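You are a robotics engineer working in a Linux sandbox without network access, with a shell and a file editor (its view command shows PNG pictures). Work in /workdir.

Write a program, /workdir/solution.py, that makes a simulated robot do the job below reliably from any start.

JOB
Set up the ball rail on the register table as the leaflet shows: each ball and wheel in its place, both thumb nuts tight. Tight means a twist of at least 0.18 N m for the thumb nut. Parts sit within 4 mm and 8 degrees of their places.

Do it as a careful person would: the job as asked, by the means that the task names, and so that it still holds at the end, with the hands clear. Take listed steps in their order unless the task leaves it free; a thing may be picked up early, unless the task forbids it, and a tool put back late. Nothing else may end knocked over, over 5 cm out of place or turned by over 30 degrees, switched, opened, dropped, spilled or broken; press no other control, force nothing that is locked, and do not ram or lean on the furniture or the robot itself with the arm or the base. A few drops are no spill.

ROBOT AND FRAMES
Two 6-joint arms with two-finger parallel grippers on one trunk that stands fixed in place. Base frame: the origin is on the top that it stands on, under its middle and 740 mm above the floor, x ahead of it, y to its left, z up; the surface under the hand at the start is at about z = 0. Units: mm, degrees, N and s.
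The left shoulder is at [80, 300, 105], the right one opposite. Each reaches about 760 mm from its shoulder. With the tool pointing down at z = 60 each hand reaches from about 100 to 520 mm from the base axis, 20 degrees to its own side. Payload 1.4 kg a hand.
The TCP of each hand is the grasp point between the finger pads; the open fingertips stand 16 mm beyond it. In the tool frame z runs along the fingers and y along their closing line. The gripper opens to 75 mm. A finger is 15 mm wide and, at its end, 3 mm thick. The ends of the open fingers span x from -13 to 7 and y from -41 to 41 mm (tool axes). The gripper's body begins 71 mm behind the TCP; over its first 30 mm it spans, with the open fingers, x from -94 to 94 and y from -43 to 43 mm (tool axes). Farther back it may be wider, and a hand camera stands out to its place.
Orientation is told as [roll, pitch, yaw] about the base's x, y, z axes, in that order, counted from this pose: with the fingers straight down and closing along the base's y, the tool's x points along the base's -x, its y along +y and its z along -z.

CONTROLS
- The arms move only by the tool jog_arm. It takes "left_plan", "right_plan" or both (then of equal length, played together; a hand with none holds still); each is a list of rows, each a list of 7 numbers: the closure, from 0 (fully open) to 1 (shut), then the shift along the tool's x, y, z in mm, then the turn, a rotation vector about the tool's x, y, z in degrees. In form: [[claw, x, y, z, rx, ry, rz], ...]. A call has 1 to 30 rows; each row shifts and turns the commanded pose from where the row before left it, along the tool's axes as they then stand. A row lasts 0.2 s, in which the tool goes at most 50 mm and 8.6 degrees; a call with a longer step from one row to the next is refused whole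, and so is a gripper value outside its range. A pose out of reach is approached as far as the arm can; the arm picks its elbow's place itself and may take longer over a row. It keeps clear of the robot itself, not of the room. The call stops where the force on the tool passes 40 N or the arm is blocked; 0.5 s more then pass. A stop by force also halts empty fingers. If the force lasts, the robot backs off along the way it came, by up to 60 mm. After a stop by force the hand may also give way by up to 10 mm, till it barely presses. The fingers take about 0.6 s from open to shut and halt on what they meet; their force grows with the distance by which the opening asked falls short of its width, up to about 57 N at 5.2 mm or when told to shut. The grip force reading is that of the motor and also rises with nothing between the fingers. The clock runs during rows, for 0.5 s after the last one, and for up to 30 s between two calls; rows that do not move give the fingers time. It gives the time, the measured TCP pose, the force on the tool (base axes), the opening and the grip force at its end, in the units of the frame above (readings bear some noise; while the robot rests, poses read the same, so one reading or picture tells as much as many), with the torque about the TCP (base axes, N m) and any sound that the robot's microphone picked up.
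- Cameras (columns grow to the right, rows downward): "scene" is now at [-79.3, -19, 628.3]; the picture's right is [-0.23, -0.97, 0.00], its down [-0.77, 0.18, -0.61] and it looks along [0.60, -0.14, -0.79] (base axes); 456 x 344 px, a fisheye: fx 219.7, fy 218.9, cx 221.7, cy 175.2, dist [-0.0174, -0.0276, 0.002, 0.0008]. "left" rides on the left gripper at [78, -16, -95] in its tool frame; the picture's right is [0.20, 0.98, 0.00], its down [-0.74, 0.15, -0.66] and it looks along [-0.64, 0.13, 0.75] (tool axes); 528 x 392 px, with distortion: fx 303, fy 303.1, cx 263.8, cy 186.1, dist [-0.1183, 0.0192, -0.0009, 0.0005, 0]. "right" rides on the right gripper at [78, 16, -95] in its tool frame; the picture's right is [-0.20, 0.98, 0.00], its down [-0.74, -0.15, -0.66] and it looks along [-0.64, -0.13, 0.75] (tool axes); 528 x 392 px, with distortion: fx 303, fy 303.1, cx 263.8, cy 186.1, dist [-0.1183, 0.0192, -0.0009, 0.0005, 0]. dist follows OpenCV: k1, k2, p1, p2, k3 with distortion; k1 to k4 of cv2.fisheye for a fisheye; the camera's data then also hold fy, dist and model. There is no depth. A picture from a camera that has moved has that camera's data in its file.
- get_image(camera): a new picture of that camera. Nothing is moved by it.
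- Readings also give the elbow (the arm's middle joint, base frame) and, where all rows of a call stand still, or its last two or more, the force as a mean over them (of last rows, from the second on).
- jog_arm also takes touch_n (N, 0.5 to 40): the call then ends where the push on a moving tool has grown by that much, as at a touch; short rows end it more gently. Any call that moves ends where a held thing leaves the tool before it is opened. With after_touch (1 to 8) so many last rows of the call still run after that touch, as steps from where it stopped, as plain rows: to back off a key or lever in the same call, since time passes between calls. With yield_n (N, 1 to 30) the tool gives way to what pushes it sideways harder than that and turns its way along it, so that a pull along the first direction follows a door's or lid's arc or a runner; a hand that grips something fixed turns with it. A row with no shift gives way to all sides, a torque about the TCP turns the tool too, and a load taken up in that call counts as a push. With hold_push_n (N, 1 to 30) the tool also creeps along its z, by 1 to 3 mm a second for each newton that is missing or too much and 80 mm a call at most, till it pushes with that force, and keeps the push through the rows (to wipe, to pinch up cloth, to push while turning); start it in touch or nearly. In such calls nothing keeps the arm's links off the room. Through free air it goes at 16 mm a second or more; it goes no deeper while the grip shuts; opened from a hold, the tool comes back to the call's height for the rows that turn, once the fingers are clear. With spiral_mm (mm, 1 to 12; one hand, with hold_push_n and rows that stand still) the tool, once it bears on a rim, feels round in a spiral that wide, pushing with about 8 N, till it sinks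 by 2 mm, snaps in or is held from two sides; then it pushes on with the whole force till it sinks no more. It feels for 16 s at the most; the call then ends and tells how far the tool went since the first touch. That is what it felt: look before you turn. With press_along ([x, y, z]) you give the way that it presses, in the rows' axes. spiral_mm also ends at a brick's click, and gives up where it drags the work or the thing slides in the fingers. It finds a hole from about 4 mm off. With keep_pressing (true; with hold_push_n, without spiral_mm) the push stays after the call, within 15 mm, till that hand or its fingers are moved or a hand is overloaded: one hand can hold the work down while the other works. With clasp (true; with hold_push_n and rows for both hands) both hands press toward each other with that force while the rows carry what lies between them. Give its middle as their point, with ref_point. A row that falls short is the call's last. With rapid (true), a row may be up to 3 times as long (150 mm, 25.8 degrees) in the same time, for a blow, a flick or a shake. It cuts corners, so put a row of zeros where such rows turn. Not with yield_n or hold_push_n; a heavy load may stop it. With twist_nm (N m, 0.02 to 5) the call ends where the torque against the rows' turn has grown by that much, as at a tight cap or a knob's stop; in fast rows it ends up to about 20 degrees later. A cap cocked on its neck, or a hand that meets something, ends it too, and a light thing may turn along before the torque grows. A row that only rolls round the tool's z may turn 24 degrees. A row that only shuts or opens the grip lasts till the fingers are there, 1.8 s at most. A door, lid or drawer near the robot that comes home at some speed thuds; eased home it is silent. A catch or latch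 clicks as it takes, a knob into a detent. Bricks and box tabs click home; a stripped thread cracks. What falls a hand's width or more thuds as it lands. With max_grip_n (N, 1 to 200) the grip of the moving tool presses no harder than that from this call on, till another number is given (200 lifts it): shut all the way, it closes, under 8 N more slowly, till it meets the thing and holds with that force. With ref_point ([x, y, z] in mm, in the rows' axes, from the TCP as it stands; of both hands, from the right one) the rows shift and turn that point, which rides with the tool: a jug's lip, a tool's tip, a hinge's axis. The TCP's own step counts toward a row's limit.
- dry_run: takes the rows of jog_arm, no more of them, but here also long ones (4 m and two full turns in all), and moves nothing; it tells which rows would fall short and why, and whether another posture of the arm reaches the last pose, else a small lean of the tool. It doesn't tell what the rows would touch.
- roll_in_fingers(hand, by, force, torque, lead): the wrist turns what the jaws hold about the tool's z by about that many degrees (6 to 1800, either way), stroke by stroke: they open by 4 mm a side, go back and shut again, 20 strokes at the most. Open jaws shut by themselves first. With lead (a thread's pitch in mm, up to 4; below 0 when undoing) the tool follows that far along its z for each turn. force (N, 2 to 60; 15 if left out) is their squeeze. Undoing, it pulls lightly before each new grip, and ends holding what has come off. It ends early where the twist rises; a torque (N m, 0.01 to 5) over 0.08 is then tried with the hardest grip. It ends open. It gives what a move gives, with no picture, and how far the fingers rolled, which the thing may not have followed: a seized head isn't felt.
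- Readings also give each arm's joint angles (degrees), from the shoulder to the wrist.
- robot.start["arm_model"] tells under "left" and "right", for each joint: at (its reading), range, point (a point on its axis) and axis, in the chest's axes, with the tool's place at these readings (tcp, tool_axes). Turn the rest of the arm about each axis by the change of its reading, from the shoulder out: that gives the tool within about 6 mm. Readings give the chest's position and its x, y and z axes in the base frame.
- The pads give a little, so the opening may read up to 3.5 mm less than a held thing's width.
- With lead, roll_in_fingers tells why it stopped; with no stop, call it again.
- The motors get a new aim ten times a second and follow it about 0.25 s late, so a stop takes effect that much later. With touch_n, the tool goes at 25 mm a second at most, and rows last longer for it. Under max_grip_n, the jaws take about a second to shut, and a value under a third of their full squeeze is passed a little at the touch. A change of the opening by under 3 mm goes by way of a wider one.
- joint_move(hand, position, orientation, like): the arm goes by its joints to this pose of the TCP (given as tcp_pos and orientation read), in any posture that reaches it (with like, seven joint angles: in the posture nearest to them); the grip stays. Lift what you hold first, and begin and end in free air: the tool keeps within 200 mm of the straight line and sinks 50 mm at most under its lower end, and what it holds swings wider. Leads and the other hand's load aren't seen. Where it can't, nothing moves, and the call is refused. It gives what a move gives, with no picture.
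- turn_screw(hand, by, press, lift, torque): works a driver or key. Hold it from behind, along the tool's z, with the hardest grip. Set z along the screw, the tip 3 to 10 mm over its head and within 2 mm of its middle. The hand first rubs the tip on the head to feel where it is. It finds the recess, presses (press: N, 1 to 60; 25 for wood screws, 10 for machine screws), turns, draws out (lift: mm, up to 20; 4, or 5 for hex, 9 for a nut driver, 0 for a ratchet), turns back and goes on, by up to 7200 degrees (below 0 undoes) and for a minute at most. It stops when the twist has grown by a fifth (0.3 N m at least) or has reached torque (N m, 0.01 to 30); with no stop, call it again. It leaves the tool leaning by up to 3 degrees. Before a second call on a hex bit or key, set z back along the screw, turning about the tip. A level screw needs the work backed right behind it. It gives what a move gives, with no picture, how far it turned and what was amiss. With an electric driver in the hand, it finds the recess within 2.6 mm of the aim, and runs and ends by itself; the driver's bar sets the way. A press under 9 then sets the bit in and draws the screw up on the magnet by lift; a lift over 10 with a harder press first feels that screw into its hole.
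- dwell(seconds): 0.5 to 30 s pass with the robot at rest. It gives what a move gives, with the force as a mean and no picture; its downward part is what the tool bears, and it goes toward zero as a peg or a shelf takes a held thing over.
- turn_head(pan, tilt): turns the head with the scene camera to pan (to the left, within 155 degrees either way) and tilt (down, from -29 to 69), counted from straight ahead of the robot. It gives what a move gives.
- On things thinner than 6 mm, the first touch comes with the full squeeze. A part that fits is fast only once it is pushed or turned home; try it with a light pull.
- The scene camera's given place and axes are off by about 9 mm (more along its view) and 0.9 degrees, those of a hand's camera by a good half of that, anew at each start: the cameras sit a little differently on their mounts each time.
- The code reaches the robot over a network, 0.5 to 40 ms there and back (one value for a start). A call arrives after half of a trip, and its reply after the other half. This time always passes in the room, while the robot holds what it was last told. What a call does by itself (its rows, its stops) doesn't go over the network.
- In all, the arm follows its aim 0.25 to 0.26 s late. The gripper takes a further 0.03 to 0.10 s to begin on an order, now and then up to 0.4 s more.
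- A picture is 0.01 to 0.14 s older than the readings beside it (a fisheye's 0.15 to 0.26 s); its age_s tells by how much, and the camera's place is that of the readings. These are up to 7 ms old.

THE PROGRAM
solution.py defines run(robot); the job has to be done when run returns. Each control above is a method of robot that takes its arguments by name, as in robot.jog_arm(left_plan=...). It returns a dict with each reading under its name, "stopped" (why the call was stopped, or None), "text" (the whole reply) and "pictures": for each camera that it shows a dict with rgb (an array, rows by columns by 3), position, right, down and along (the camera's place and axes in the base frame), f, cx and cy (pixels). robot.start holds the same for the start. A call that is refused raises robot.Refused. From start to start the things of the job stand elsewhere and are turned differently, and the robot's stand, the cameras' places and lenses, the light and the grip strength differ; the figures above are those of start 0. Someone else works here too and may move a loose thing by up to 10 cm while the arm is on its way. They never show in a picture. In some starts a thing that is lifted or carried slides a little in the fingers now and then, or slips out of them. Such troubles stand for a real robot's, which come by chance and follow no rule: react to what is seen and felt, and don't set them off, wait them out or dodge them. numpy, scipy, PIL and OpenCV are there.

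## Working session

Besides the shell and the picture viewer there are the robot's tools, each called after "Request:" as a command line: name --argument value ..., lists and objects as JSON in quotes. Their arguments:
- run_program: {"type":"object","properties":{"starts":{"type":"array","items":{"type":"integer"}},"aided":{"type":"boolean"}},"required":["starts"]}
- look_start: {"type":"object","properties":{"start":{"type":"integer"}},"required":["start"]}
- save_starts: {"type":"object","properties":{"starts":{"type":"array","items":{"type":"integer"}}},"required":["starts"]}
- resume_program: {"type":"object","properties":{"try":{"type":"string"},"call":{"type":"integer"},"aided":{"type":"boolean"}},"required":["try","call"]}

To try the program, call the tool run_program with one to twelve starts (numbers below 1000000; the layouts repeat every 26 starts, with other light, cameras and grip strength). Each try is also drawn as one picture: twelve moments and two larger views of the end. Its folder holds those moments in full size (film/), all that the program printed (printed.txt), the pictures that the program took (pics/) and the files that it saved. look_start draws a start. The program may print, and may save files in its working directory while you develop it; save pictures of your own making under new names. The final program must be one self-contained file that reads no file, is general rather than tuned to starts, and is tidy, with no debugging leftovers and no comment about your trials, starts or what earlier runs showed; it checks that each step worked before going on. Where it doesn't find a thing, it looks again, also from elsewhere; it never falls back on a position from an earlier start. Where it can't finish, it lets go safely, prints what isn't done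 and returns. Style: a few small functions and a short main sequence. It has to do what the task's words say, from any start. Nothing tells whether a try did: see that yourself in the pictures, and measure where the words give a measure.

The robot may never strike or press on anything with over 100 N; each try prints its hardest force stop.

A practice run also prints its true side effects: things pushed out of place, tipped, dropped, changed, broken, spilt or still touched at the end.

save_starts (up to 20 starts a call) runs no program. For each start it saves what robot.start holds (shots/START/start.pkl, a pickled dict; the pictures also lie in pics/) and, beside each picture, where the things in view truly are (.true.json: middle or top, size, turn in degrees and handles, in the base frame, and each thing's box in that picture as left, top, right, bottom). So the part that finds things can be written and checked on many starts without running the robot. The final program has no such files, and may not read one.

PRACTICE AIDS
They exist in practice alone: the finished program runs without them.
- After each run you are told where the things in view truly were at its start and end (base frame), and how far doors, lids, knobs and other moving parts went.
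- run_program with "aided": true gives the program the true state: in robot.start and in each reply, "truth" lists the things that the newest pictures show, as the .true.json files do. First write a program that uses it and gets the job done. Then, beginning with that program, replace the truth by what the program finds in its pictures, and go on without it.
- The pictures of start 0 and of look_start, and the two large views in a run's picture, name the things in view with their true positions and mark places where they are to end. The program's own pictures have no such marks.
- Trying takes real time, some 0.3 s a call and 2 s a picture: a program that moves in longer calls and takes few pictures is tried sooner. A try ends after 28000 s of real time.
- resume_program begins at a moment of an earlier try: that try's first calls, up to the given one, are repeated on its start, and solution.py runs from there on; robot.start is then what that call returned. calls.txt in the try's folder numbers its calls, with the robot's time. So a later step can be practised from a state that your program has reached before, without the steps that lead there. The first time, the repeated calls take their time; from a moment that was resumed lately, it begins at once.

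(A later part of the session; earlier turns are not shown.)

Request:
run_program --starts '[101,102,103,104,105,106,107,108,109,110,111,112]'

```text
start 101: the program ran to its end; ended at 781 s after 507 calls; force stops 0; side effects: none; picture: runs/046_start101/film.png
truly, at the start (base frame, mm): ball rail middle [263.0, -438.0, 13.0], turned 19.0 degrees; keeper bar middle [315.0, 192.0, 15.0], turned 3.0 degrees; steel ball middle [197.0, 75.0, 16.0], turned -90.0 degrees; glass ball middle [197.0, 117.0, 16.0], turned -90.0 degrees; plastic ball middle [197.0, 33.0, 16.0], turned -90.0 degrees; rubber wheel middle [403.0, -291.0, 22.0], turned -90.0 degrees; brush wheel middle [403.0, -211.0, 22.0], turned -90.0 degrees; thumb nut middle [438.0, 112.0, 13.0], turned 147.0 degrees; thumb nut middle [438.0, -88.0, 13.0], turned 143.0 degrees; colour strip middle [270.0, 325.0, 14.0], turned 0.0 degrees; post nut middle [395.0, 435.0, 12.0], turned -180.0 degrees; colour strip middle [270.0, 400.0, 14.0], turned 0.0 degrees; post nut middle [395.0, 500.0, 12.0], turned -180.0 degrees; colour strip middle [270.0, 475.0, 14.0], turned 0.0 degrees; green ink can middle [635.0, 370.0, 46.0], turned -87.0 degrees; orange ink can middle [645.0, 235.0, 46.0], turned -80.0 degrees
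truly, at the end (base frame, mm): ball rail middle [305.0, -90.0, 28.0], turned 90.0 degrees; keeper bar middle [306.0, -90.0, 35.0], turned -90.0 degrees; steel ball middle [304.0, -34.0, 23.0], turned -34.0 degrees; steel ball middle [306.0, -5.0, 23.0], turned -120.0 degrees; glass ball middle [304.0, -61.0, 23.0], turned -126.0 degrees; rubber wheel middle [303.0, 76.0, 34.0], turned -90.0 degrees; brush wheel middle [305.0, -256.0, 34.0], turned -90.0 degrees; thumb nut middle [305.0, 25.0, 51.0], turned 136.0 degrees; thumb nut middle [305.0, -205.0, 51.0], turned 55.0 degrees; colour strip middle [270.0, 400.0, 14.0], turned 0.0 degrees; colour strip middle [270.0, 325.0, 14.0], turned 0.0 degrees; colour strip middle [270.0, 475.0, 14.0], turned 0.0 degrees; front cover middle [270.0, 550.0, 14.0], turned 0.0 degrees; green ink can middle [635.0, 370.0, 46.0], turned -87.0 degrees; orange ink can middle [645.0, 235.0, 46.0], turned -80.0 degrees; leaflet middle [606.0, -120.0, 133.0], turned -89.0 degrees
The ball rail is set up.

start 102: the program ran to its end; ended at 782 s after 503 calls; force stops 0; side effects: none; picture: runs/046_start102/film.png
truly, at the start (base frame, mm): ball rail middle [257.0, -428.0, 13.0], turned 6.0 degrees; keeper bar middle [335.0, 190.0, 15.0], turned 0.0 degrees; steel ball middle [197.0, 75.0, 16.0], turned -90.0 degrees; glass ball middle [197.0, 117.0, 16.0], turned -90.0 degrees; plastic ball middle [197.0, -194.0, 16.0], turned -90.0 degrees; plastic ball middle [197.0, 33.0, 16.0], turned -90.0 degrees; rubber wheel middle [403.0, -291.0, 22.0], turned -90.0 degrees; brush wheel middle [403.0, -211.0, 22.0], turned -90.0 degrees; thumb nut middle [432.0, 119.0, 13.0], turned 177.0 degrees; thumb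 nut middle [393.0, 12.0, 13.0], turned 160.0 degrees; colour strip middle [270.0, 325.0, 14.0], turned 0.0 degrees; post nut middle [395.0, 435.0, 12.0], turned -180.0 degrees; colour strip middle [270.0, 400.0, 14.0], turned 0.0 degrees; leaflet middle [545.0, -123.0, 133.0], turned -91.0 degrees; post nut middle [395.0, 500.0, 12.0], turned -180.0 degrees; colour strip middle [270.0, 475.0, 14.0], turned 0.0 degrees
truly, at the end (base frame, mm): ball rail middle [306.0, -89.0, 28.0], turned 90.0 degrees; keeper bar middle [305.0, -89.0, 35.0], turned -90.0 degrees; steel ball middle [306.0, -33.0, 23.0], turned -16.0 degrees; steel ball middle [306.0, -5.0, 23.0], turned -125.0 degrees; rubber wheel middle [305.0, 76.0, 34.0], turned -90.0 degrees; brush wheel middle [306.0, -255.0, 34.0], turned -90.0 degrees; thumb nut middle [305.0, 25.0, 51.0], turned 137.0 degrees; thumb nut middle [305.0, -205.0, 51.0], turned 50.0 degrees; colour strip middle [270.0, 325.0, 14.0], turned 0.0 degrees; colour strip middle [270.0, 400.0, 14.0], turned 0.0 degrees; colour strip middle [270.0, 475.0, 14.0], turned 0.0 degrees; front cover middle [270.0, 550.0, 14.0], turned 0.0 degrees; leaflet middle [545.0, -123.0, 133.0], turned -91.0 degrees; green ink can middle [635.0, 370.0, 46.0], turned -87.0 degrees; back cover middle [380.0, 700.0, 31.0], turned -90.0 degrees; orange ink can middle [645.0, 235.0, 46.0], turned -80.0 degrees
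The ball rail is set up.

start 103: the program ran to its end; ended at 822 s after 516 calls; force stops 0; side effects: none; picture: runs/046_start103/film.png
truly, at the start (base frame, mm): ball rail middle [336.0, -376.0, 13.0], turned -2.0 degrees; keeper bar middle [335.0, 190.0, 15.0], turned 0.0 degrees; rubber wheel middle [403.0, -291.0, 22.0], turned -90.0 degrees; brush wheel middle [403.0, -211.0, 22.0], turned -90.0 degrees; thumb nut middle [393.0, 113.0, 13.0], turned -152.0 degrees; thumb nut middle [424.0, 51.0, 13.0], turned 167.0 degrees; colour strip middle [270.0, 325.0, 14.0], turned 0.0 degrees; post nut middle [395.0, 435.0, 12.0], turned -180.0 degrees; colour strip middle [270.0, 400.0, 14.0], turned 0.0 degrees; post nut middle [395.0, 500.0, 12.0], turned -180.0 degrees; colour strip middle [270.0, 475.0, 14.0], turned 0.0 degrees; green ink can middle [635.0, 370.0, 46.0], turned -87.0 degrees; orange ink can middle [645.0, 235.0, 46.0], turned -80.0 degrees; leaflet middle [561.0, -71.0, 133.0], turned -91.0 degrees; front cover middle [270.0, 550.0, 14.0], turned 0.0 degrees; back cover middle [380.0, 700.0, 31.0], turned -90.0 degrees
truly, at the end (base frame, mm): ball rail middle [305.0, -89.0, 28.0], turned 90.0 degrees; keeper bar middle [305.0, -89.0, 35.0], turned -90.0 degrees; steel ball middle [306.0, -34.0, 23.0], turned -11.0 degrees; steel ball middle [306.0, -6.0, 23.0], turned -121.0 degrees; glass ball middle [304.0, -61.0, 23.0], turned -127.0 degrees; glass ball middle [306.0, -90.0, 23.0], turned 36.0 degrees; plastic ball middle [306.0, -146.0, 23.0], turned -39.0 degrees; plastic ball middle [306.0, -118.0, 23.0], turned -121.0 degrees; rubber wheel middle [305.0, 76.0, 34.0], turned -91.0 degrees; brush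 wheel middle [305.0, -255.0, 34.0], turned -90.0 degrees; thumb nut middle [305.0, 25.0, 51.0], turned 178.0 degrees; thumb nut middle [305.0, -205.0, 51.0], turned 35.0 degrees; colour strip middle [270.0, 400.0, 14.0], turned 0.0 degrees; colour strip middle [270.0, 325.0, 14.0], turned 0.0 degrees; colour strip middle [270.0, 475.0, 14.0], turned 0.0 degrees; post nut middle [395.0, 435.0, 12.0], turned -180.0 degrees
Trouble: the thumb nut has been moved
The ball rail is set up.

start 104: the program ran to its end; ended at 709 s after 452 calls; force stops 0; side effects: none; picture: runs/046_start104/film.png
truly, at the start (base frame, mm): ball rail middle [288.0, -379.0, 13.0], turned 4.0 degrees; keeper bar middle [285.0, 240.0, 15.0], turned 0.0 degrees; steel ball middle [147.0, 125.0, 16.0], turned -90.0 degrees; glass ball middle [147.0, 167.0, 16.0], turned -90.0 degrees; plastic ball middle [147.0, 83.0, 16.0], turned -90.0 degrees; rubber wheel middle [353.0, -241.0, 22.0], turned -90.0 degrees; brush wheel middle [353.0, -161.0, 22.0], turned -90.0 degrees; thumb nut middle [349.0, 155.0, 13.0], turned -157.0 degrees; thumb nut middle [358.0, 62.0, 13.0], turned 164.0 degrees; orange ink can middle [595.0, 285.0, 46.0], turned -80.0 degrees; colour strip middle [220.0, 375.0, 14.0], turned 0.0 degrees; post nut middle [345.0, 485.0, 12.0], turned -180.0 degrees; green ink can middle [585.0, 420.0, 46.0], turned -87.0 degrees; leaflet middle [515.0, -30.0, 133.0], turned -96.0 degrees; colour strip middle [220.0, 525.0, 14.0], turned 0.0 degrees; front cover middle [220.0, 600.0, 14.0], turned 0.0 degrees
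truly, at the end (base frame, mm): ball rail middle [254.0, -40.0, 28.0], turned 90.0 degrees; keeper bar middle [255.0, -40.0, 35.0], turned -90.0 degrees; steel ball middle [255.0, 17.0, 23.0], turned -10.0 degrees; steel ball middle [254.0, 45.0, 23.0], turned -111.0 degrees; rubber wheel middle [255.0, 125.0, 34.0], turned -90.0 degrees; brush wheel middle [255.0, -206.0, 34.0], turned -90.0 degrees; thumb nut middle [255.0, 75.0, 51.0], turned 123.0 degrees; thumb nut middle [255.0, -155.0, 51.0], turned 119.0 degrees; colour strip middle [220.0, 375.0, 14.0], turned 0.0 degrees; colour strip middle [220.0, 450.0, 14.0], turned 0.0 degrees; post nut middle [345.0, 485.0, 12.0], turned -180.0 degrees; front cover middle [220.0, 600.0, 14.0], turned 0.0 degrees; green ink can middle [585.0, 420.0, 46.0], turned -87.0 degrees; orange ink can middle [595.0, 285.0, 46.0], turned -80.0 degrees; leaflet middle [515.0, -30.0, 133.0], turned -96.0 degrees
The ball rail is set up.

start 105: the program ran to its end; ended at 820 s after 513 calls; force stops 0; side effects: none; picture: runs/046_start105/film.png
truly, at the start (base frame, mm): ball rail middle [312.0, -358.0, 13.0], turned 1.0 degrees; keeper bar middle [265.0, 291.0, 3.0], turned 8.0 degrees; steel ball middle [147.0, 125.0, 16.0], turned -90.0 degrees; glass ball middle [147.0, 167.0, 16.0], turned -90.0 degrees; plastic ball middle [147.0, 83.0, 16.0], turned -90.0 degrees; rubber wheel middle [353.0, -241.0, 22.0], turned -90.0 degrees; brush wheel middle [353.0, -161.0, 22.0], turned -90.0 degrees; thumb nut middle [364.0, 140.0, 13.0], turned 162.0 degrees; thumb nut middle [361.0, 78.0, 13.0], turned -171.0 degrees; orange ink can middle [595.0, 285.0, 46.0], turned -80.0 degrees; colour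 strip middle [220.0, 375.0, 14.0], turned 0.0 degrees; post nut middle [345.0, 485.0, 12.0], turned -180.0 degrees; green ink can middle [585.0, 420.0, 46.0], turned -87.0 degrees; colour strip middle [220.0, 450.0, 14.0], turned 0.0 degrees; leaflet middle [521.0, -22.0, 133.0], turned -97.0 degrees; colour strip middle [220.0, 525.0, 14.0], turned 0.0 degrees
truly, at the end (base frame, mm): ball rail middle [255.0, -39.0, 28.0], turned 90.0 degrees; keeper bar middle [255.0, -39.0, 35.0], turned -90.0 degrees; rubber wheel middle [255.0, 126.0, 34.0], turned -90.0 degrees; brush wheel middle [255.0, -205.0, 34.0], turned -90.0 degrees; thumb nut middle [255.0, 75.0, 51.0], turned 129.0 degrees; thumb nut middle [255.0, -155.0, 51.0], turned 137.0 degrees; colour strip middle [220.0, 375.0, 14.0], turned 0.0 degrees; colour strip middle [220.0, 450.0, 14.0], turned 0.0 degrees; post nut middle [345.0, 485.0, 12.0], turned -180.0 degrees; colour strip middle [220.0, 525.0, 14.0], turned 0.0 degrees; post nut middle [345.0, 550.0, 12.0], turned -180.0 degrees; front cover middle [220.0, 600.0, 14.0], turned 0.0 degrees; green ink can middle [585.0, 420.0, 46.0], turned -87.0 degrees; orange ink can middle [595.0, 285.0, 46.0], turned -80.0 degrees; leaflet middle [521.0, -22.0, 133.0], turned -97.0 degrees
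Trouble: the keeper bar has been moved
The ball rail is set up.

start 106: the program ran to its end; ended at 761 s after 473 calls; force stops 0; side effects: none; picture: runs/046_start106/film.png
truly, at the start (base frame, mm): ball rail middle [363.0, -411.0, 13.0], turned 0.0 degrees; keeper bar middle [275.0, 240.0, 3.0], turned 14.0 degrees; steel ball middle [197.0, 75.0, 16.0], turned -90.0 degrees; glass ball middle [197.0, 117.0, 16.0], turned -90.0 degrees; plastic ball middle [197.0, 33.0, 16.0], turned -90.0 degrees; rubber wheel middle [403.0, -291.0, 22.0], turned -90.0 degrees; brush wheel middle [403.0, -211.0, 22.0], turned -90.0 degrees; thumb nut middle [416.0, 131.0, 13.0], turned -169.0 degrees; thumb nut middle [440.0, -27.0, 13.0], turned -164.0 degrees; colour strip middle [270.0, 325.0, 14.0], turned 0.0 degrees; post nut middle [395.0, 435.0, 12.0], turned -180.0 degrees; colour strip middle [270.0, 400.0, 14.0], turned 0.0 degrees; post nut middle [395.0, 500.0, 12.0], turned -180.0 degrees; colour strip middle [270.0, 475.0, 14.0], turned 0.0 degrees; green ink can middle [635.0, 370.0, 46.0], turned -87.0 degrees; leaflet middle [599.0, -123.0, 133.0], turned -93.0 degrees
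truly, at the end (base frame, mm): ball rail middle [305.0, -89.0, 28.0], turned 90.0 degrees; keeper bar middle [305.0, -90.0, 35.0], turned -90.0 degrees; steel ball middle [304.0, -6.0, 23.0], turned -121.0 degrees; rubber wheel middle [304.0, 76.0, 34.0], turned -90.0 degrees; brush wheel middle [305.0, -255.0, 34.0], turned -90.0 degrees; thumb nut middle [305.0, 25.0, 51.0], turned 127.0 degrees; thumb nut middle [305.0, -205.0, 51.0], turned 51.0 degrees; colour strip middle [270.0, 400.0, 14.0], turned 0.0 degrees; colour strip middle [270.0, 325.0, 14.0], turned 0.0 degrees; colour strip middle [270.0, 475.0, 14.0], turned 0.0 degrees; front cover middle [270.0, 550.0, 14.0], turned 0.0 degrees; green ink can middle [635.0, 370.0, 46.0], turned -87.0 degrees; orange ink can middle [645.0, 235.0, 46.0], turned -80.0 degrees; leaflet middle [599.0, -123.0, 133.0], turned -93.0 degrees
The ball rail is set up.

start 107: the program ran to its end; ended at 797 s after 513 calls; force stops 0; side effects: none; picture: runs/046_start107/film.png
truly, at the start (base frame, mm): ball rail middle [233.0, -379.0, 13.0], turned 0.0 degrees; keeper bar middle [263.0, 287.0, 3.0], turned 6.0 degrees; steel ball middle [147.0, -186.0, 16.0], turned -90.0 degrees; steel ball middle [147.0, 125.0, 16.0], turned -90.0 degrees; glass ball middle [147.0, 167.0, 16.0], turned -90.0 degrees; plastic ball middle [147.0, -144.0, 16.0], turned -90.0 degrees; plastic ball middle [147.0, 83.0, 16.0], turned -90.0 degrees; plastic ball middle [147.0, -228.0, 16.0], turned -90.0 degrees; rubber wheel middle [353.0, -241.0, 22.0], turned -90.0 degrees; brush wheel middle [353.0, -161.0, 22.0], turned -90.0 degrees; thumb nut middle [351.0, 176.0, 13.0], turned 178.0 degrees;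 thumb nut middle [358.0, 119.0, 13.0], turned -148.0 degrees; orange ink can middle [595.0, 285.0, 46.0], turned -80.0 degrees; colour strip middle [220.0, 375.0, 14.0], turned 0.0 degrees; post nut middle [345.0, 485.0, 12.0], turned -180.0 degrees; green ink can middle [585.0, 420.0, 46.0], turned -87.0 degrees
truly, at the end (base frame, mm): ball rail middle [255.0, -39.0, 28.0], turned 90.0 degrees; keeper bar middle [255.0, -39.0, 35.0], turned -90.0 degrees; steel ball middle [254.0, 18.0, 23.0], turned -30.0 degrees; steel ball middle [255.0, 44.0, 23.0], turned -118.0 degrees; glass ball middle [255.0, -12.0, 23.0], turned -125.0 degrees; glass ball middle [255.0, -38.0, 23.0], turned -8.0 degrees; plastic ball middle [256.0, -95.0, 23.0], turned -61.0 degrees; plastic ball middle [255.0, -68.0, 23.0], turned -115.0 degrees; rubber wheel middle [254.0, 125.0, 34.0], turned -90.0 degrees; brush wheel middle [256.0, -205.0, 34.0], turned -90.0 degrees; thumb nut middle [255.0, 75.0, 51.0], turned 158.0 degrees; thumb nut middle [255.0, -155.0, 51.0], turned 140.0 degrees; colour strip middle [220.0, 375.0, 14.0], turned 0.0 degrees; colour strip middle [220.0, 450.0, 14.0], turned 0.0 degrees; green ink can middle [585.0, 420.0, 46.0], turned -87.0 degrees; orange ink can middle [595.0, 285.0, 46.0], turned -80.0 degrees
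The ball rail is set up.

start 108: the program ran to its end; ended at 779 s after 496 calls; force stops 0; side effects: none; picture: runs/046_start108/film.png
truly, at the start (base frame, mm): ball rail middle [296.0, -365.0, 13.0], turned 9.0 degrees; keeper bar middle [285.0, 240.0, 15.0], turned 0.0 degrees; glass ball middle [147.0, -270.0, 16.0], turned -90.0 degrees; plastic ball middle [147.0, -228.0, 16.0], turned -90.0 degrees; rubber wheel middle [353.0, -241.0, 22.0], turned -90.0 degrees; brush wheel middle [353.0, -161.0, 22.0], turned -90.0 degrees; thumb nut middle [331.0, 188.0, 13.0], turned -170.0 degrees; thumb nut middle [378.0, 40.0, 13.0], turned -154.0 degrees; orange ink can middle [595.0, 285.0, 46.0], turned -80.0 degrees; colour strip middle [220.0, 375.0, 14.0], turned 0.0 degrees; post nut middle [345.0, 485.0, 12.0], turned -180.0 degrees; green ink can middle [585.0, 420.0, 46.0], turned -87.0 degrees; leaflet middle [523.0, -80.0, 133.0], turned -91.0 degrees; colour strip middle [220.0, 525.0, 14.0], turned 0.0 degrees; front cover middle [220.0, 600.0, 14.0], turned 0.0 degrees
truly, at the end (base frame, mm): ball rail middle [254.0, -40.0, 28.0], turned 90.0 degrees; keeper bar middle [255.0, -40.0, 35.0], turned -90.0 degrees; steel ball middle [255.0, 15.0, 23.0], turned -31.0 degrees; steel ball middle [255.0, 44.0, 23.0], turned -122.0 degrees; glass ball middle [255.0, -12.0, 23.0], turned -146.0 degrees; glass ball middle [254.0, -39.0, 23.0], turned 12.0 degrees; plastic ball middle [254.0, -69.0, 23.0], turned -116.0 degrees; rubber wheel middle [254.0, 124.0, 34.0], turned -90.0 degrees; brush wheel middle [254.0, -206.0, 34.0], turned -90.0 degrees; thumb nut middle [255.0, 75.0, 51.0], turned 127.0 degrees; thumb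 nut middle [255.0, -155.0, 51.0], turned 142.0 degrees; colour strip middle [220.0, 375.0, 14.0], turned 0.0 degrees; colour strip middle [220.0, 450.0, 14.0], turned 0.0 degrees; colour strip middle [220.0, 525.0, 14.0], turned 0.0 degrees; green ink can middle [585.0, 420.0, 46.0], turned -87.0 degrees; orange ink can middle [595.0, 285.0, 46.0], turned -80.0 degrees
The ball rail is set up.

start 109: the program ran to its end; ended at 746 s after 455 calls; force stops 0; side effects: none; picture: runs/046_start109/film.png
truly, at the start (base frame, mm): ball rail middle [307.0, -414.0, 13.0], turned 16.0 degrees; keeper bar middle [278.0, 234.0, 3.0], turned 4.0 degrees; rubber wheel middle [403.0, -291.0, 22.0], turned -90.0 degrees; brush wheel middle [403.0, -211.0, 22.0], turned -90.0 degrees; thumb nut middle [393.0, 124.0, 13.0], turned 170.0 degrees; thumb nut middle [401.0, 24.0, 13.0], turned 163.0 degrees; colour strip middle [270.0, 325.0, 14.0], turned 0.0 degrees; post nut middle [395.0, 435.0, 12.0], turned -180.0 degrees; colour strip middle [270.0, 400.0, 14.0], turned 0.0 degrees; post nut middle [395.0, 500.0, 12.0], turned -180.0 degrees; colour strip middle [270.0, 475.0, 14.0], turned 0.0 degrees; green ink can middle [635.0, 370.0, 46.0], turned -87.0 degrees; orange ink can middle [645.0, 235.0, 46.0], turned -80.0 degrees; leaflet middle [573.0, -85.0, 133.0], turned -83.0 degrees; front cover middle [270.0, 550.0, 14.0], turned 0.0 degrees; back cover middle [380.0, 700.0, 31.0], turned -90.0 degrees
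truly, at the end (base frame, mm): ball rail middle [304.0, -89.0, 28.0], turned 90.0 degrees; keeper bar middle [305.0, -89.0, 35.0], turned -90.0 degrees; rubber wheel middle [304.0, 76.0, 34.0], turned 90.0 degrees; brush wheel middle [306.0, -255.0, 34.0], turned -90.0 degrees; thumb nut middle [305.0, 25.0, 51.0], turned 138.0 degrees; thumb nut middle [305.0, -205.0, 51.0], turned 86.0 degrees; colour strip middle [270.0, 400.0, 14.0], turned 0.0 degrees; colour strip middle [270.0, 325.0, 14.0], turned 0.0 degrees; post nut middle [395.0, 435.0, 12.0], turned -180.0 degrees; colour strip middle [270.0, 475.0, 14.0], turned 0.0 degrees; post nut middle [395.0, 500.0, 12.0], turned -180.0 degrees; green ink can middle [635.0, 370.0, 46.0], turned -87.0 degrees; orange ink can middle [645.0, 235.0, 46.0], turned -80.0 degrees; leaflet middle [573.0, -85.0, 133.0], turned -83.0 degrees; leaflet middle [604.0, 700.0, 133.0], turned -90.0 degrees
The ball rail is set up.

start 110: the program ran to its end; ended at 765 s after 461 calls; force stops 0; side effects: none; picture: runs/046_start110/film.png
truly, at the start (base frame, mm): ball rail middle [306.0, -357.0, 13.0], turned -12.0 degrees; keeper bar middle [268.0, 237.0, 15.0], turned 2.0 degrees; rubber wheel middle [353.0, -241.0, 22.0], turned -90.0 degrees; brush wheel middle [353.0, -161.0, 22.0], turned -90.0 degrees; thumb nut middle [357.0, 186.0, 13.0], turned 173.0 degrees; thumb nut middle [343.0, 58.0, 13.0], turned 160.0 degrees; orange ink can middle [595.0, 285.0, 46.0], turned -80.0 degrees; colour strip middle [220.0, 375.0, 14.0], turned 0.0 degrees; post nut middle [345.0, 485.0, 12.0], turned -180.0 degrees; green ink can middle [585.0, 420.0, 46.0], turned -87.0 degrees; colour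 strip middle [220.0, 450.0, 14.0], turned 0.0 degrees; leaflet middle [548.0, -67.0, 133.0], turned -86.0 degrees; colour strip middle [220.0, 525.0, 14.0], turned 0.0 degrees; front cover middle [220.0, 600.0, 14.0], turned 0.0 degrees
truly, at the end (base frame, mm): ball rail middle [255.0, -40.0, 28.0], turned 90.0 degrees; keeper bar middle [255.0, -40.0, 35.0], turned -90.0 degrees; steel ball middle [255.0, 16.0, 23.0], turned -16.0 degrees; steel ball middle [255.0, 45.0, 23.0], turned -110.0 degrees; glass ball middle [254.0, -12.0, 23.0], turned -130.0 degrees; rubber wheel middle [253.0, 124.0, 34.0], turned -90.0 degrees; brush wheel middle [254.0, -206.0, 34.0], turned -90.0 degrees; thumb nut middle [255.0, 75.0, 51.0], turned 99.0 degrees; thumb nut middle [255.0, -155.0, 51.0], turned -179.0 degrees; colour strip middle [220.0, 375.0, 14.0], turned 0.0 degrees; post nut middle [345.0, 485.0, 12.0], turned -180.0 degrees; colour strip middle [220.0, 450.0, 14.0], turned 0.0 degrees; post nut middle [345.0, 550.0, 12.0], turned -180.0 degrees; front cover middle [220.0, 600.0, 14.0], turned 0.0 degrees; green ink can middle [585.0, 420.0, 46.0], turned -87.0 degrees; orange ink can middle [595.0, 285.0, 46.0], turned -80.0 degrees
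The ball rail is set up.

start 111: the program ran to its end; ended at 842 s after 537 calls; force stops 0; side effects: none; picture: runs/046_start111/film.png
truly, at the start (base frame, mm): ball rail middle [417.0, -328.0, 13.0], turned -9.0 degrees; keeper bar middle [285.0, 240.0, 15.0], turned 0.0 degrees; steel ball middle [147.0, 125.0, 16.0], turned -90.0 degrees; glass ball middle [147.0, 167.0, 16.0], turned -90.0 degrees; plastic ball middle [147.0, 83.0, 16.0], turned -90.0 degrees; rubber wheel middle [353.0, -241.0, 22.0], turned -90.0 degrees; brush wheel middle [353.0, -161.0, 22.0], turned -90.0 degrees; thumb nut middle [345.0, 166.0, 13.0], turned 155.0 degrees; thumb nut middle [368.0, 69.0, 13.0], turned -161.0 degrees; orange ink can middle [595.0, 285.0, 46.0], turned -80.0 degrees; colour strip middle [220.0, 375.0, 14.0], turned 0.0 degrees; post nut middle [345.0, 485.0, 12.0], turned -180.0 degrees; green ink can middle [585.0, 420.0, 46.0], turned -87.0 degrees; leaflet middle [529.0, -22.0, 133.0], turned -89.0 degrees; colour strip middle [220.0, 525.0, 14.0], turned 0.0 degrees; front cover middle [220.0, 600.0, 14.0], turned 0.0 degrees
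truly, at the end (base frame, mm): ball rail middle [255.0, -40.0, 28.0], turned 90.0 degrees; keeper bar middle [255.0, -39.0, 35.0], turned -90.0 degrees; steel ball middle [254.0, 15.0, 23.0], turned -44.0 degrees; steel ball middle [255.0, 45.0, 23.0], turned -116.0 degrees; glass ball middle [255.0, -12.0, 23.0], turned -138.0 degrees; glass ball middle [255.0, -39.0, 23.0], turned 6.0 degrees; plastic ball middle [256.0, -96.0, 23.0], turned -69.0 degrees; plastic ball middle [255.0, -68.0, 23.0], turned -110.0 degrees; rubber wheel middle [255.0, 125.0, 34.0], turned -90.0 degrees; brush wheel middle [255.0, -206.0, 34.0], turned -90.0 degrees; thumb nut middle [255.0, 75.0, 51.0], turned 108.0 degrees; thumb nut middle [255.0, -155.0, 51.0], turned 116.0 degrees; colour strip middle [220.0, 375.0, 14.0], turned 0.0 degrees; colour strip middle [220.0, 450.0, 14.0], turned 0.0 degrees; post nut middle [345.0, 485.0, 12.0], turned -180.0 degrees; post nut middle [345.0, 550.0, 12.0], turned -180.0 degrees
The ball rail is set up.

start 112: the program ran to its end; ended at 799 s after 474 calls; force stops 0; side effects: none; picture: runs/046_start112/film.png
truly, at the start (base frame, mm): ball rail middle [280.0, -374.0, 13.0], turned 4.0 degrees; keeper bar middle [285.0, 240.0, 15.0], turned 0.0 degrees; steel ball middle [147.0, -186.0, 16.0], turned -90.0 degrees; glass ball middle [147.0, -270.0, 16.0], turned -90.0 degrees; plastic ball middle [147.0, -228.0, 16.0], turned -90.0 degrees; rubber wheel middle [353.0, -241.0, 22.0], turned -90.0 degrees; brush wheel middle [353.0, -161.0, 22.0], turned -90.0 degrees; thumb nut middle [355.0, 155.0, 13.0], turned 176.0 degrees; thumb nut middle [364.0, 84.0, 13.0], turned -166.0 degrees; orange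 ink can middle [595.0, 285.0, 46.0], turned -80.0 degrees; colour strip middle [220.0, 375.0, 14.0], turned 0.0 degrees; post nut middle [345.0, 485.0, 12.0], turned -180.0 degrees; green ink can middle [585.0, 420.0, 46.0], turned -87.0 degrees; colour strip middle [220.0, 450.0, 14.0], turned 0.0 degrees; leaflet middle [505.0, -56.0, 133.0], turned -88.0 degrees; post nut middle [345.0, 550.0, 12.0], turned -180.0 degrees
truly, at the end (base frame, mm): ball rail middle [254.0, -40.0, 28.0], turned 90.0 degrees; keeper bar middle [256.0, -39.0, 35.0], turned -90.0 degrees; steel ball middle [255.0, 16.0, 23.0], turned -21.0 degrees; steel ball middle [255.0, 44.0, 23.0], turned -113.0 degrees; glass ball middle [255.0, -12.0, 23.0], turned -131.0 degrees; glass ball middle [255.0, -40.0, 23.0], turned 8.0 degrees; plastic ball middle [254.0, -96.0, 23.0], turned -56.0 degrees; plastic ball middle [254.0, -67.0, 23.0], turned -109.0 degrees; rubber wheel middle [253.0, 126.0, 34.0], turned -90.0 degrees; brush wheel middle [255.0, -206.0, 34.0], turned -90.0 degrees; thumb nut middle [255.0, 75.0, 51.0], turned 163.0 degrees; thumb nut middle [255.0, -155.0, 51.0], turned 48.0 degrees; colour strip middle [220.0, 375.0, 14.0], turned 0.0 degrees; post nut middle [345.0, 485.0, 12.0], turned -180.0 degrees; colour strip middle [220.0, 450.0, 14.0], turned 0.0 degrees; post nut middle [345.0, 550.0, 12.0], turned -180.0 degrees
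The ball rail is set up.
```

```bash
cd /workdir && ls runs/046_start109/pics | grep png | wc -l && ls runs/046_start109/pics | tail -8; ls runs/046_start109/film; cat mont.py; cmp solution.py runs/046_start109/solution.py && echo same
```

```text
85
485_right.json
485_right.png
487_right.json
487_right.png
493_right.json
493_right.png
502_right.json
502_right.png
00_0s.png
01_27s.png
02_65s.png
03_89s.png
04_129s.png
05_181s.png
06_252s.png
07_354s.png
08_502s.png
09_589s.png
10_688s.png
11_746s.png
import sys,cv2,numpy as np
# usage: mont.py out cols scale flip files...
out,cols,sc,flip=sys.argv[1],int(sys.argv[2]),float(sys.argv[3]),int(sys.argv[4])
ims=[]
for f in sys.argv[5:]:
    im=cv2.imread(f)
    if flip and 'scene' not in f: im=im[::-1,::-1].copy()
    im=cv2.resize(im,None,fx=sc,fy=sc,interpolation=cv2.INTER_CUBIC if sc>=1 else cv2.INTER_AREA)
    cv2.putText(im,f.split('/')[-1][:-4] if 'shots' not in f else f.split('/')[1],(3,14),0,0.5,(0,255,255),1)
    ims.append(im)
H=max(i.shape[0] for i in ims);W=max(i.shape[1] for i in ims)
rows=(len(ims)+cols-1)//cols
M=np.zeros((rows*H,cols*W,3),np.uint8)
for k,i in enumerate(ims): M[k//cols*H:k//cols*H+i.shape[0],k%cols*W:k%cols*W+i.shape[1]]=i
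cv2.imwrite(out,M)
same
```

```bash
cd /workdir && cat > balls_check.py <<'EOF'
import sys,glob,cv2,numpy as np
tiles=[]
for r in sorted(glob.glob(sys.argv[1])):
    fs=sorted([f for f in glob.glob(r+'/pics/*.png') if 'scene' not in f],key=lambda f:int(f.split('/')[-1].split('_')[0]))
    best=None
    for f in fs[int(len(fs)*.62):]:
        im=cv2.imread(f); h=cv2.cvtColor(im,cv2.COLOR_BGR2HSV)
        m=np.uint8((h[...,0]>18)&(h[...,0]<34)&(h[...,1]>130)&(h[...,2]>80))
        m=cv2.morphologyEx(m,cv2.MORPH_OPEN,np.ones((2,2)))
        cs,hi=cv2.findContours(m,cv2.RETR_CCOMP,cv2.CHAIN_APPROX_NONE)
        if not cs: continue
        k=max(range(len(cs)),key=lambda i:cv2.contourArea(cs[i]))
        holes=[cv2.contourArea(cs[i]) for i in range(len(cs)) if hi[0][i][3]==k and cv2.contourArea(cs[i])>25]
        s=min(len(holes),7)*1000+min(holes,default=0)
        if best is None or s>best[0]: best=(s,f,cv2.minAreaRect(cs[k]))
    _,f,((cx,cy),(w,hh),a)=best
    if w<hh: w,hh,a=hh,w,a-90
    M=cv2.getRotationMatrix2D((cx,cy),a,400/w); M[:,2]+=(210-cx,65-cy)
    t=cv2.warpAffine(cv2.imread(f),M,(420,130),flags=cv2.INTER_CUBIC); t=(255*(t/255.)**.75).astype(np.uint8)
    cv2.putText(t,r.split('_')[-1]+' '+f.split('/')[-1][:-4],(3,12),0,.45,(255,255,0),1); tiles.append(t)
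while len(tiles)%3: tiles.append(0*tiles[0])
cv2.imwrite(sys.argv[2],np.vstack([np.hstack(tiles[i:i+3]) for i in range(0,len(tiles),3)]))
EOF
python3 balls_check.py 'runs/046*' v/balls046.png
```

```text
(no output)
```

View /workdir/v/balls046.png

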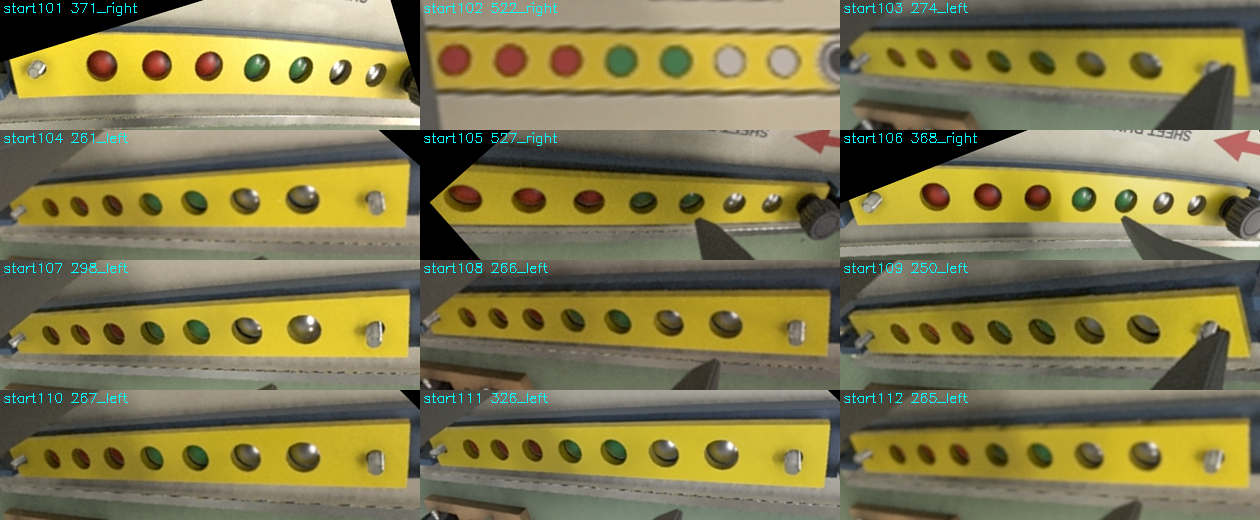

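```bash
cd /workdir && sed -i 's/fs\[int(len(fs)\*.62):\]/fs[int(len(fs)*.6):int(len(fs)*.84)]/' balls_check.py && python3 balls_check.py 'runs/046_start102' v/balls102.png
```

```text
(no output)
```

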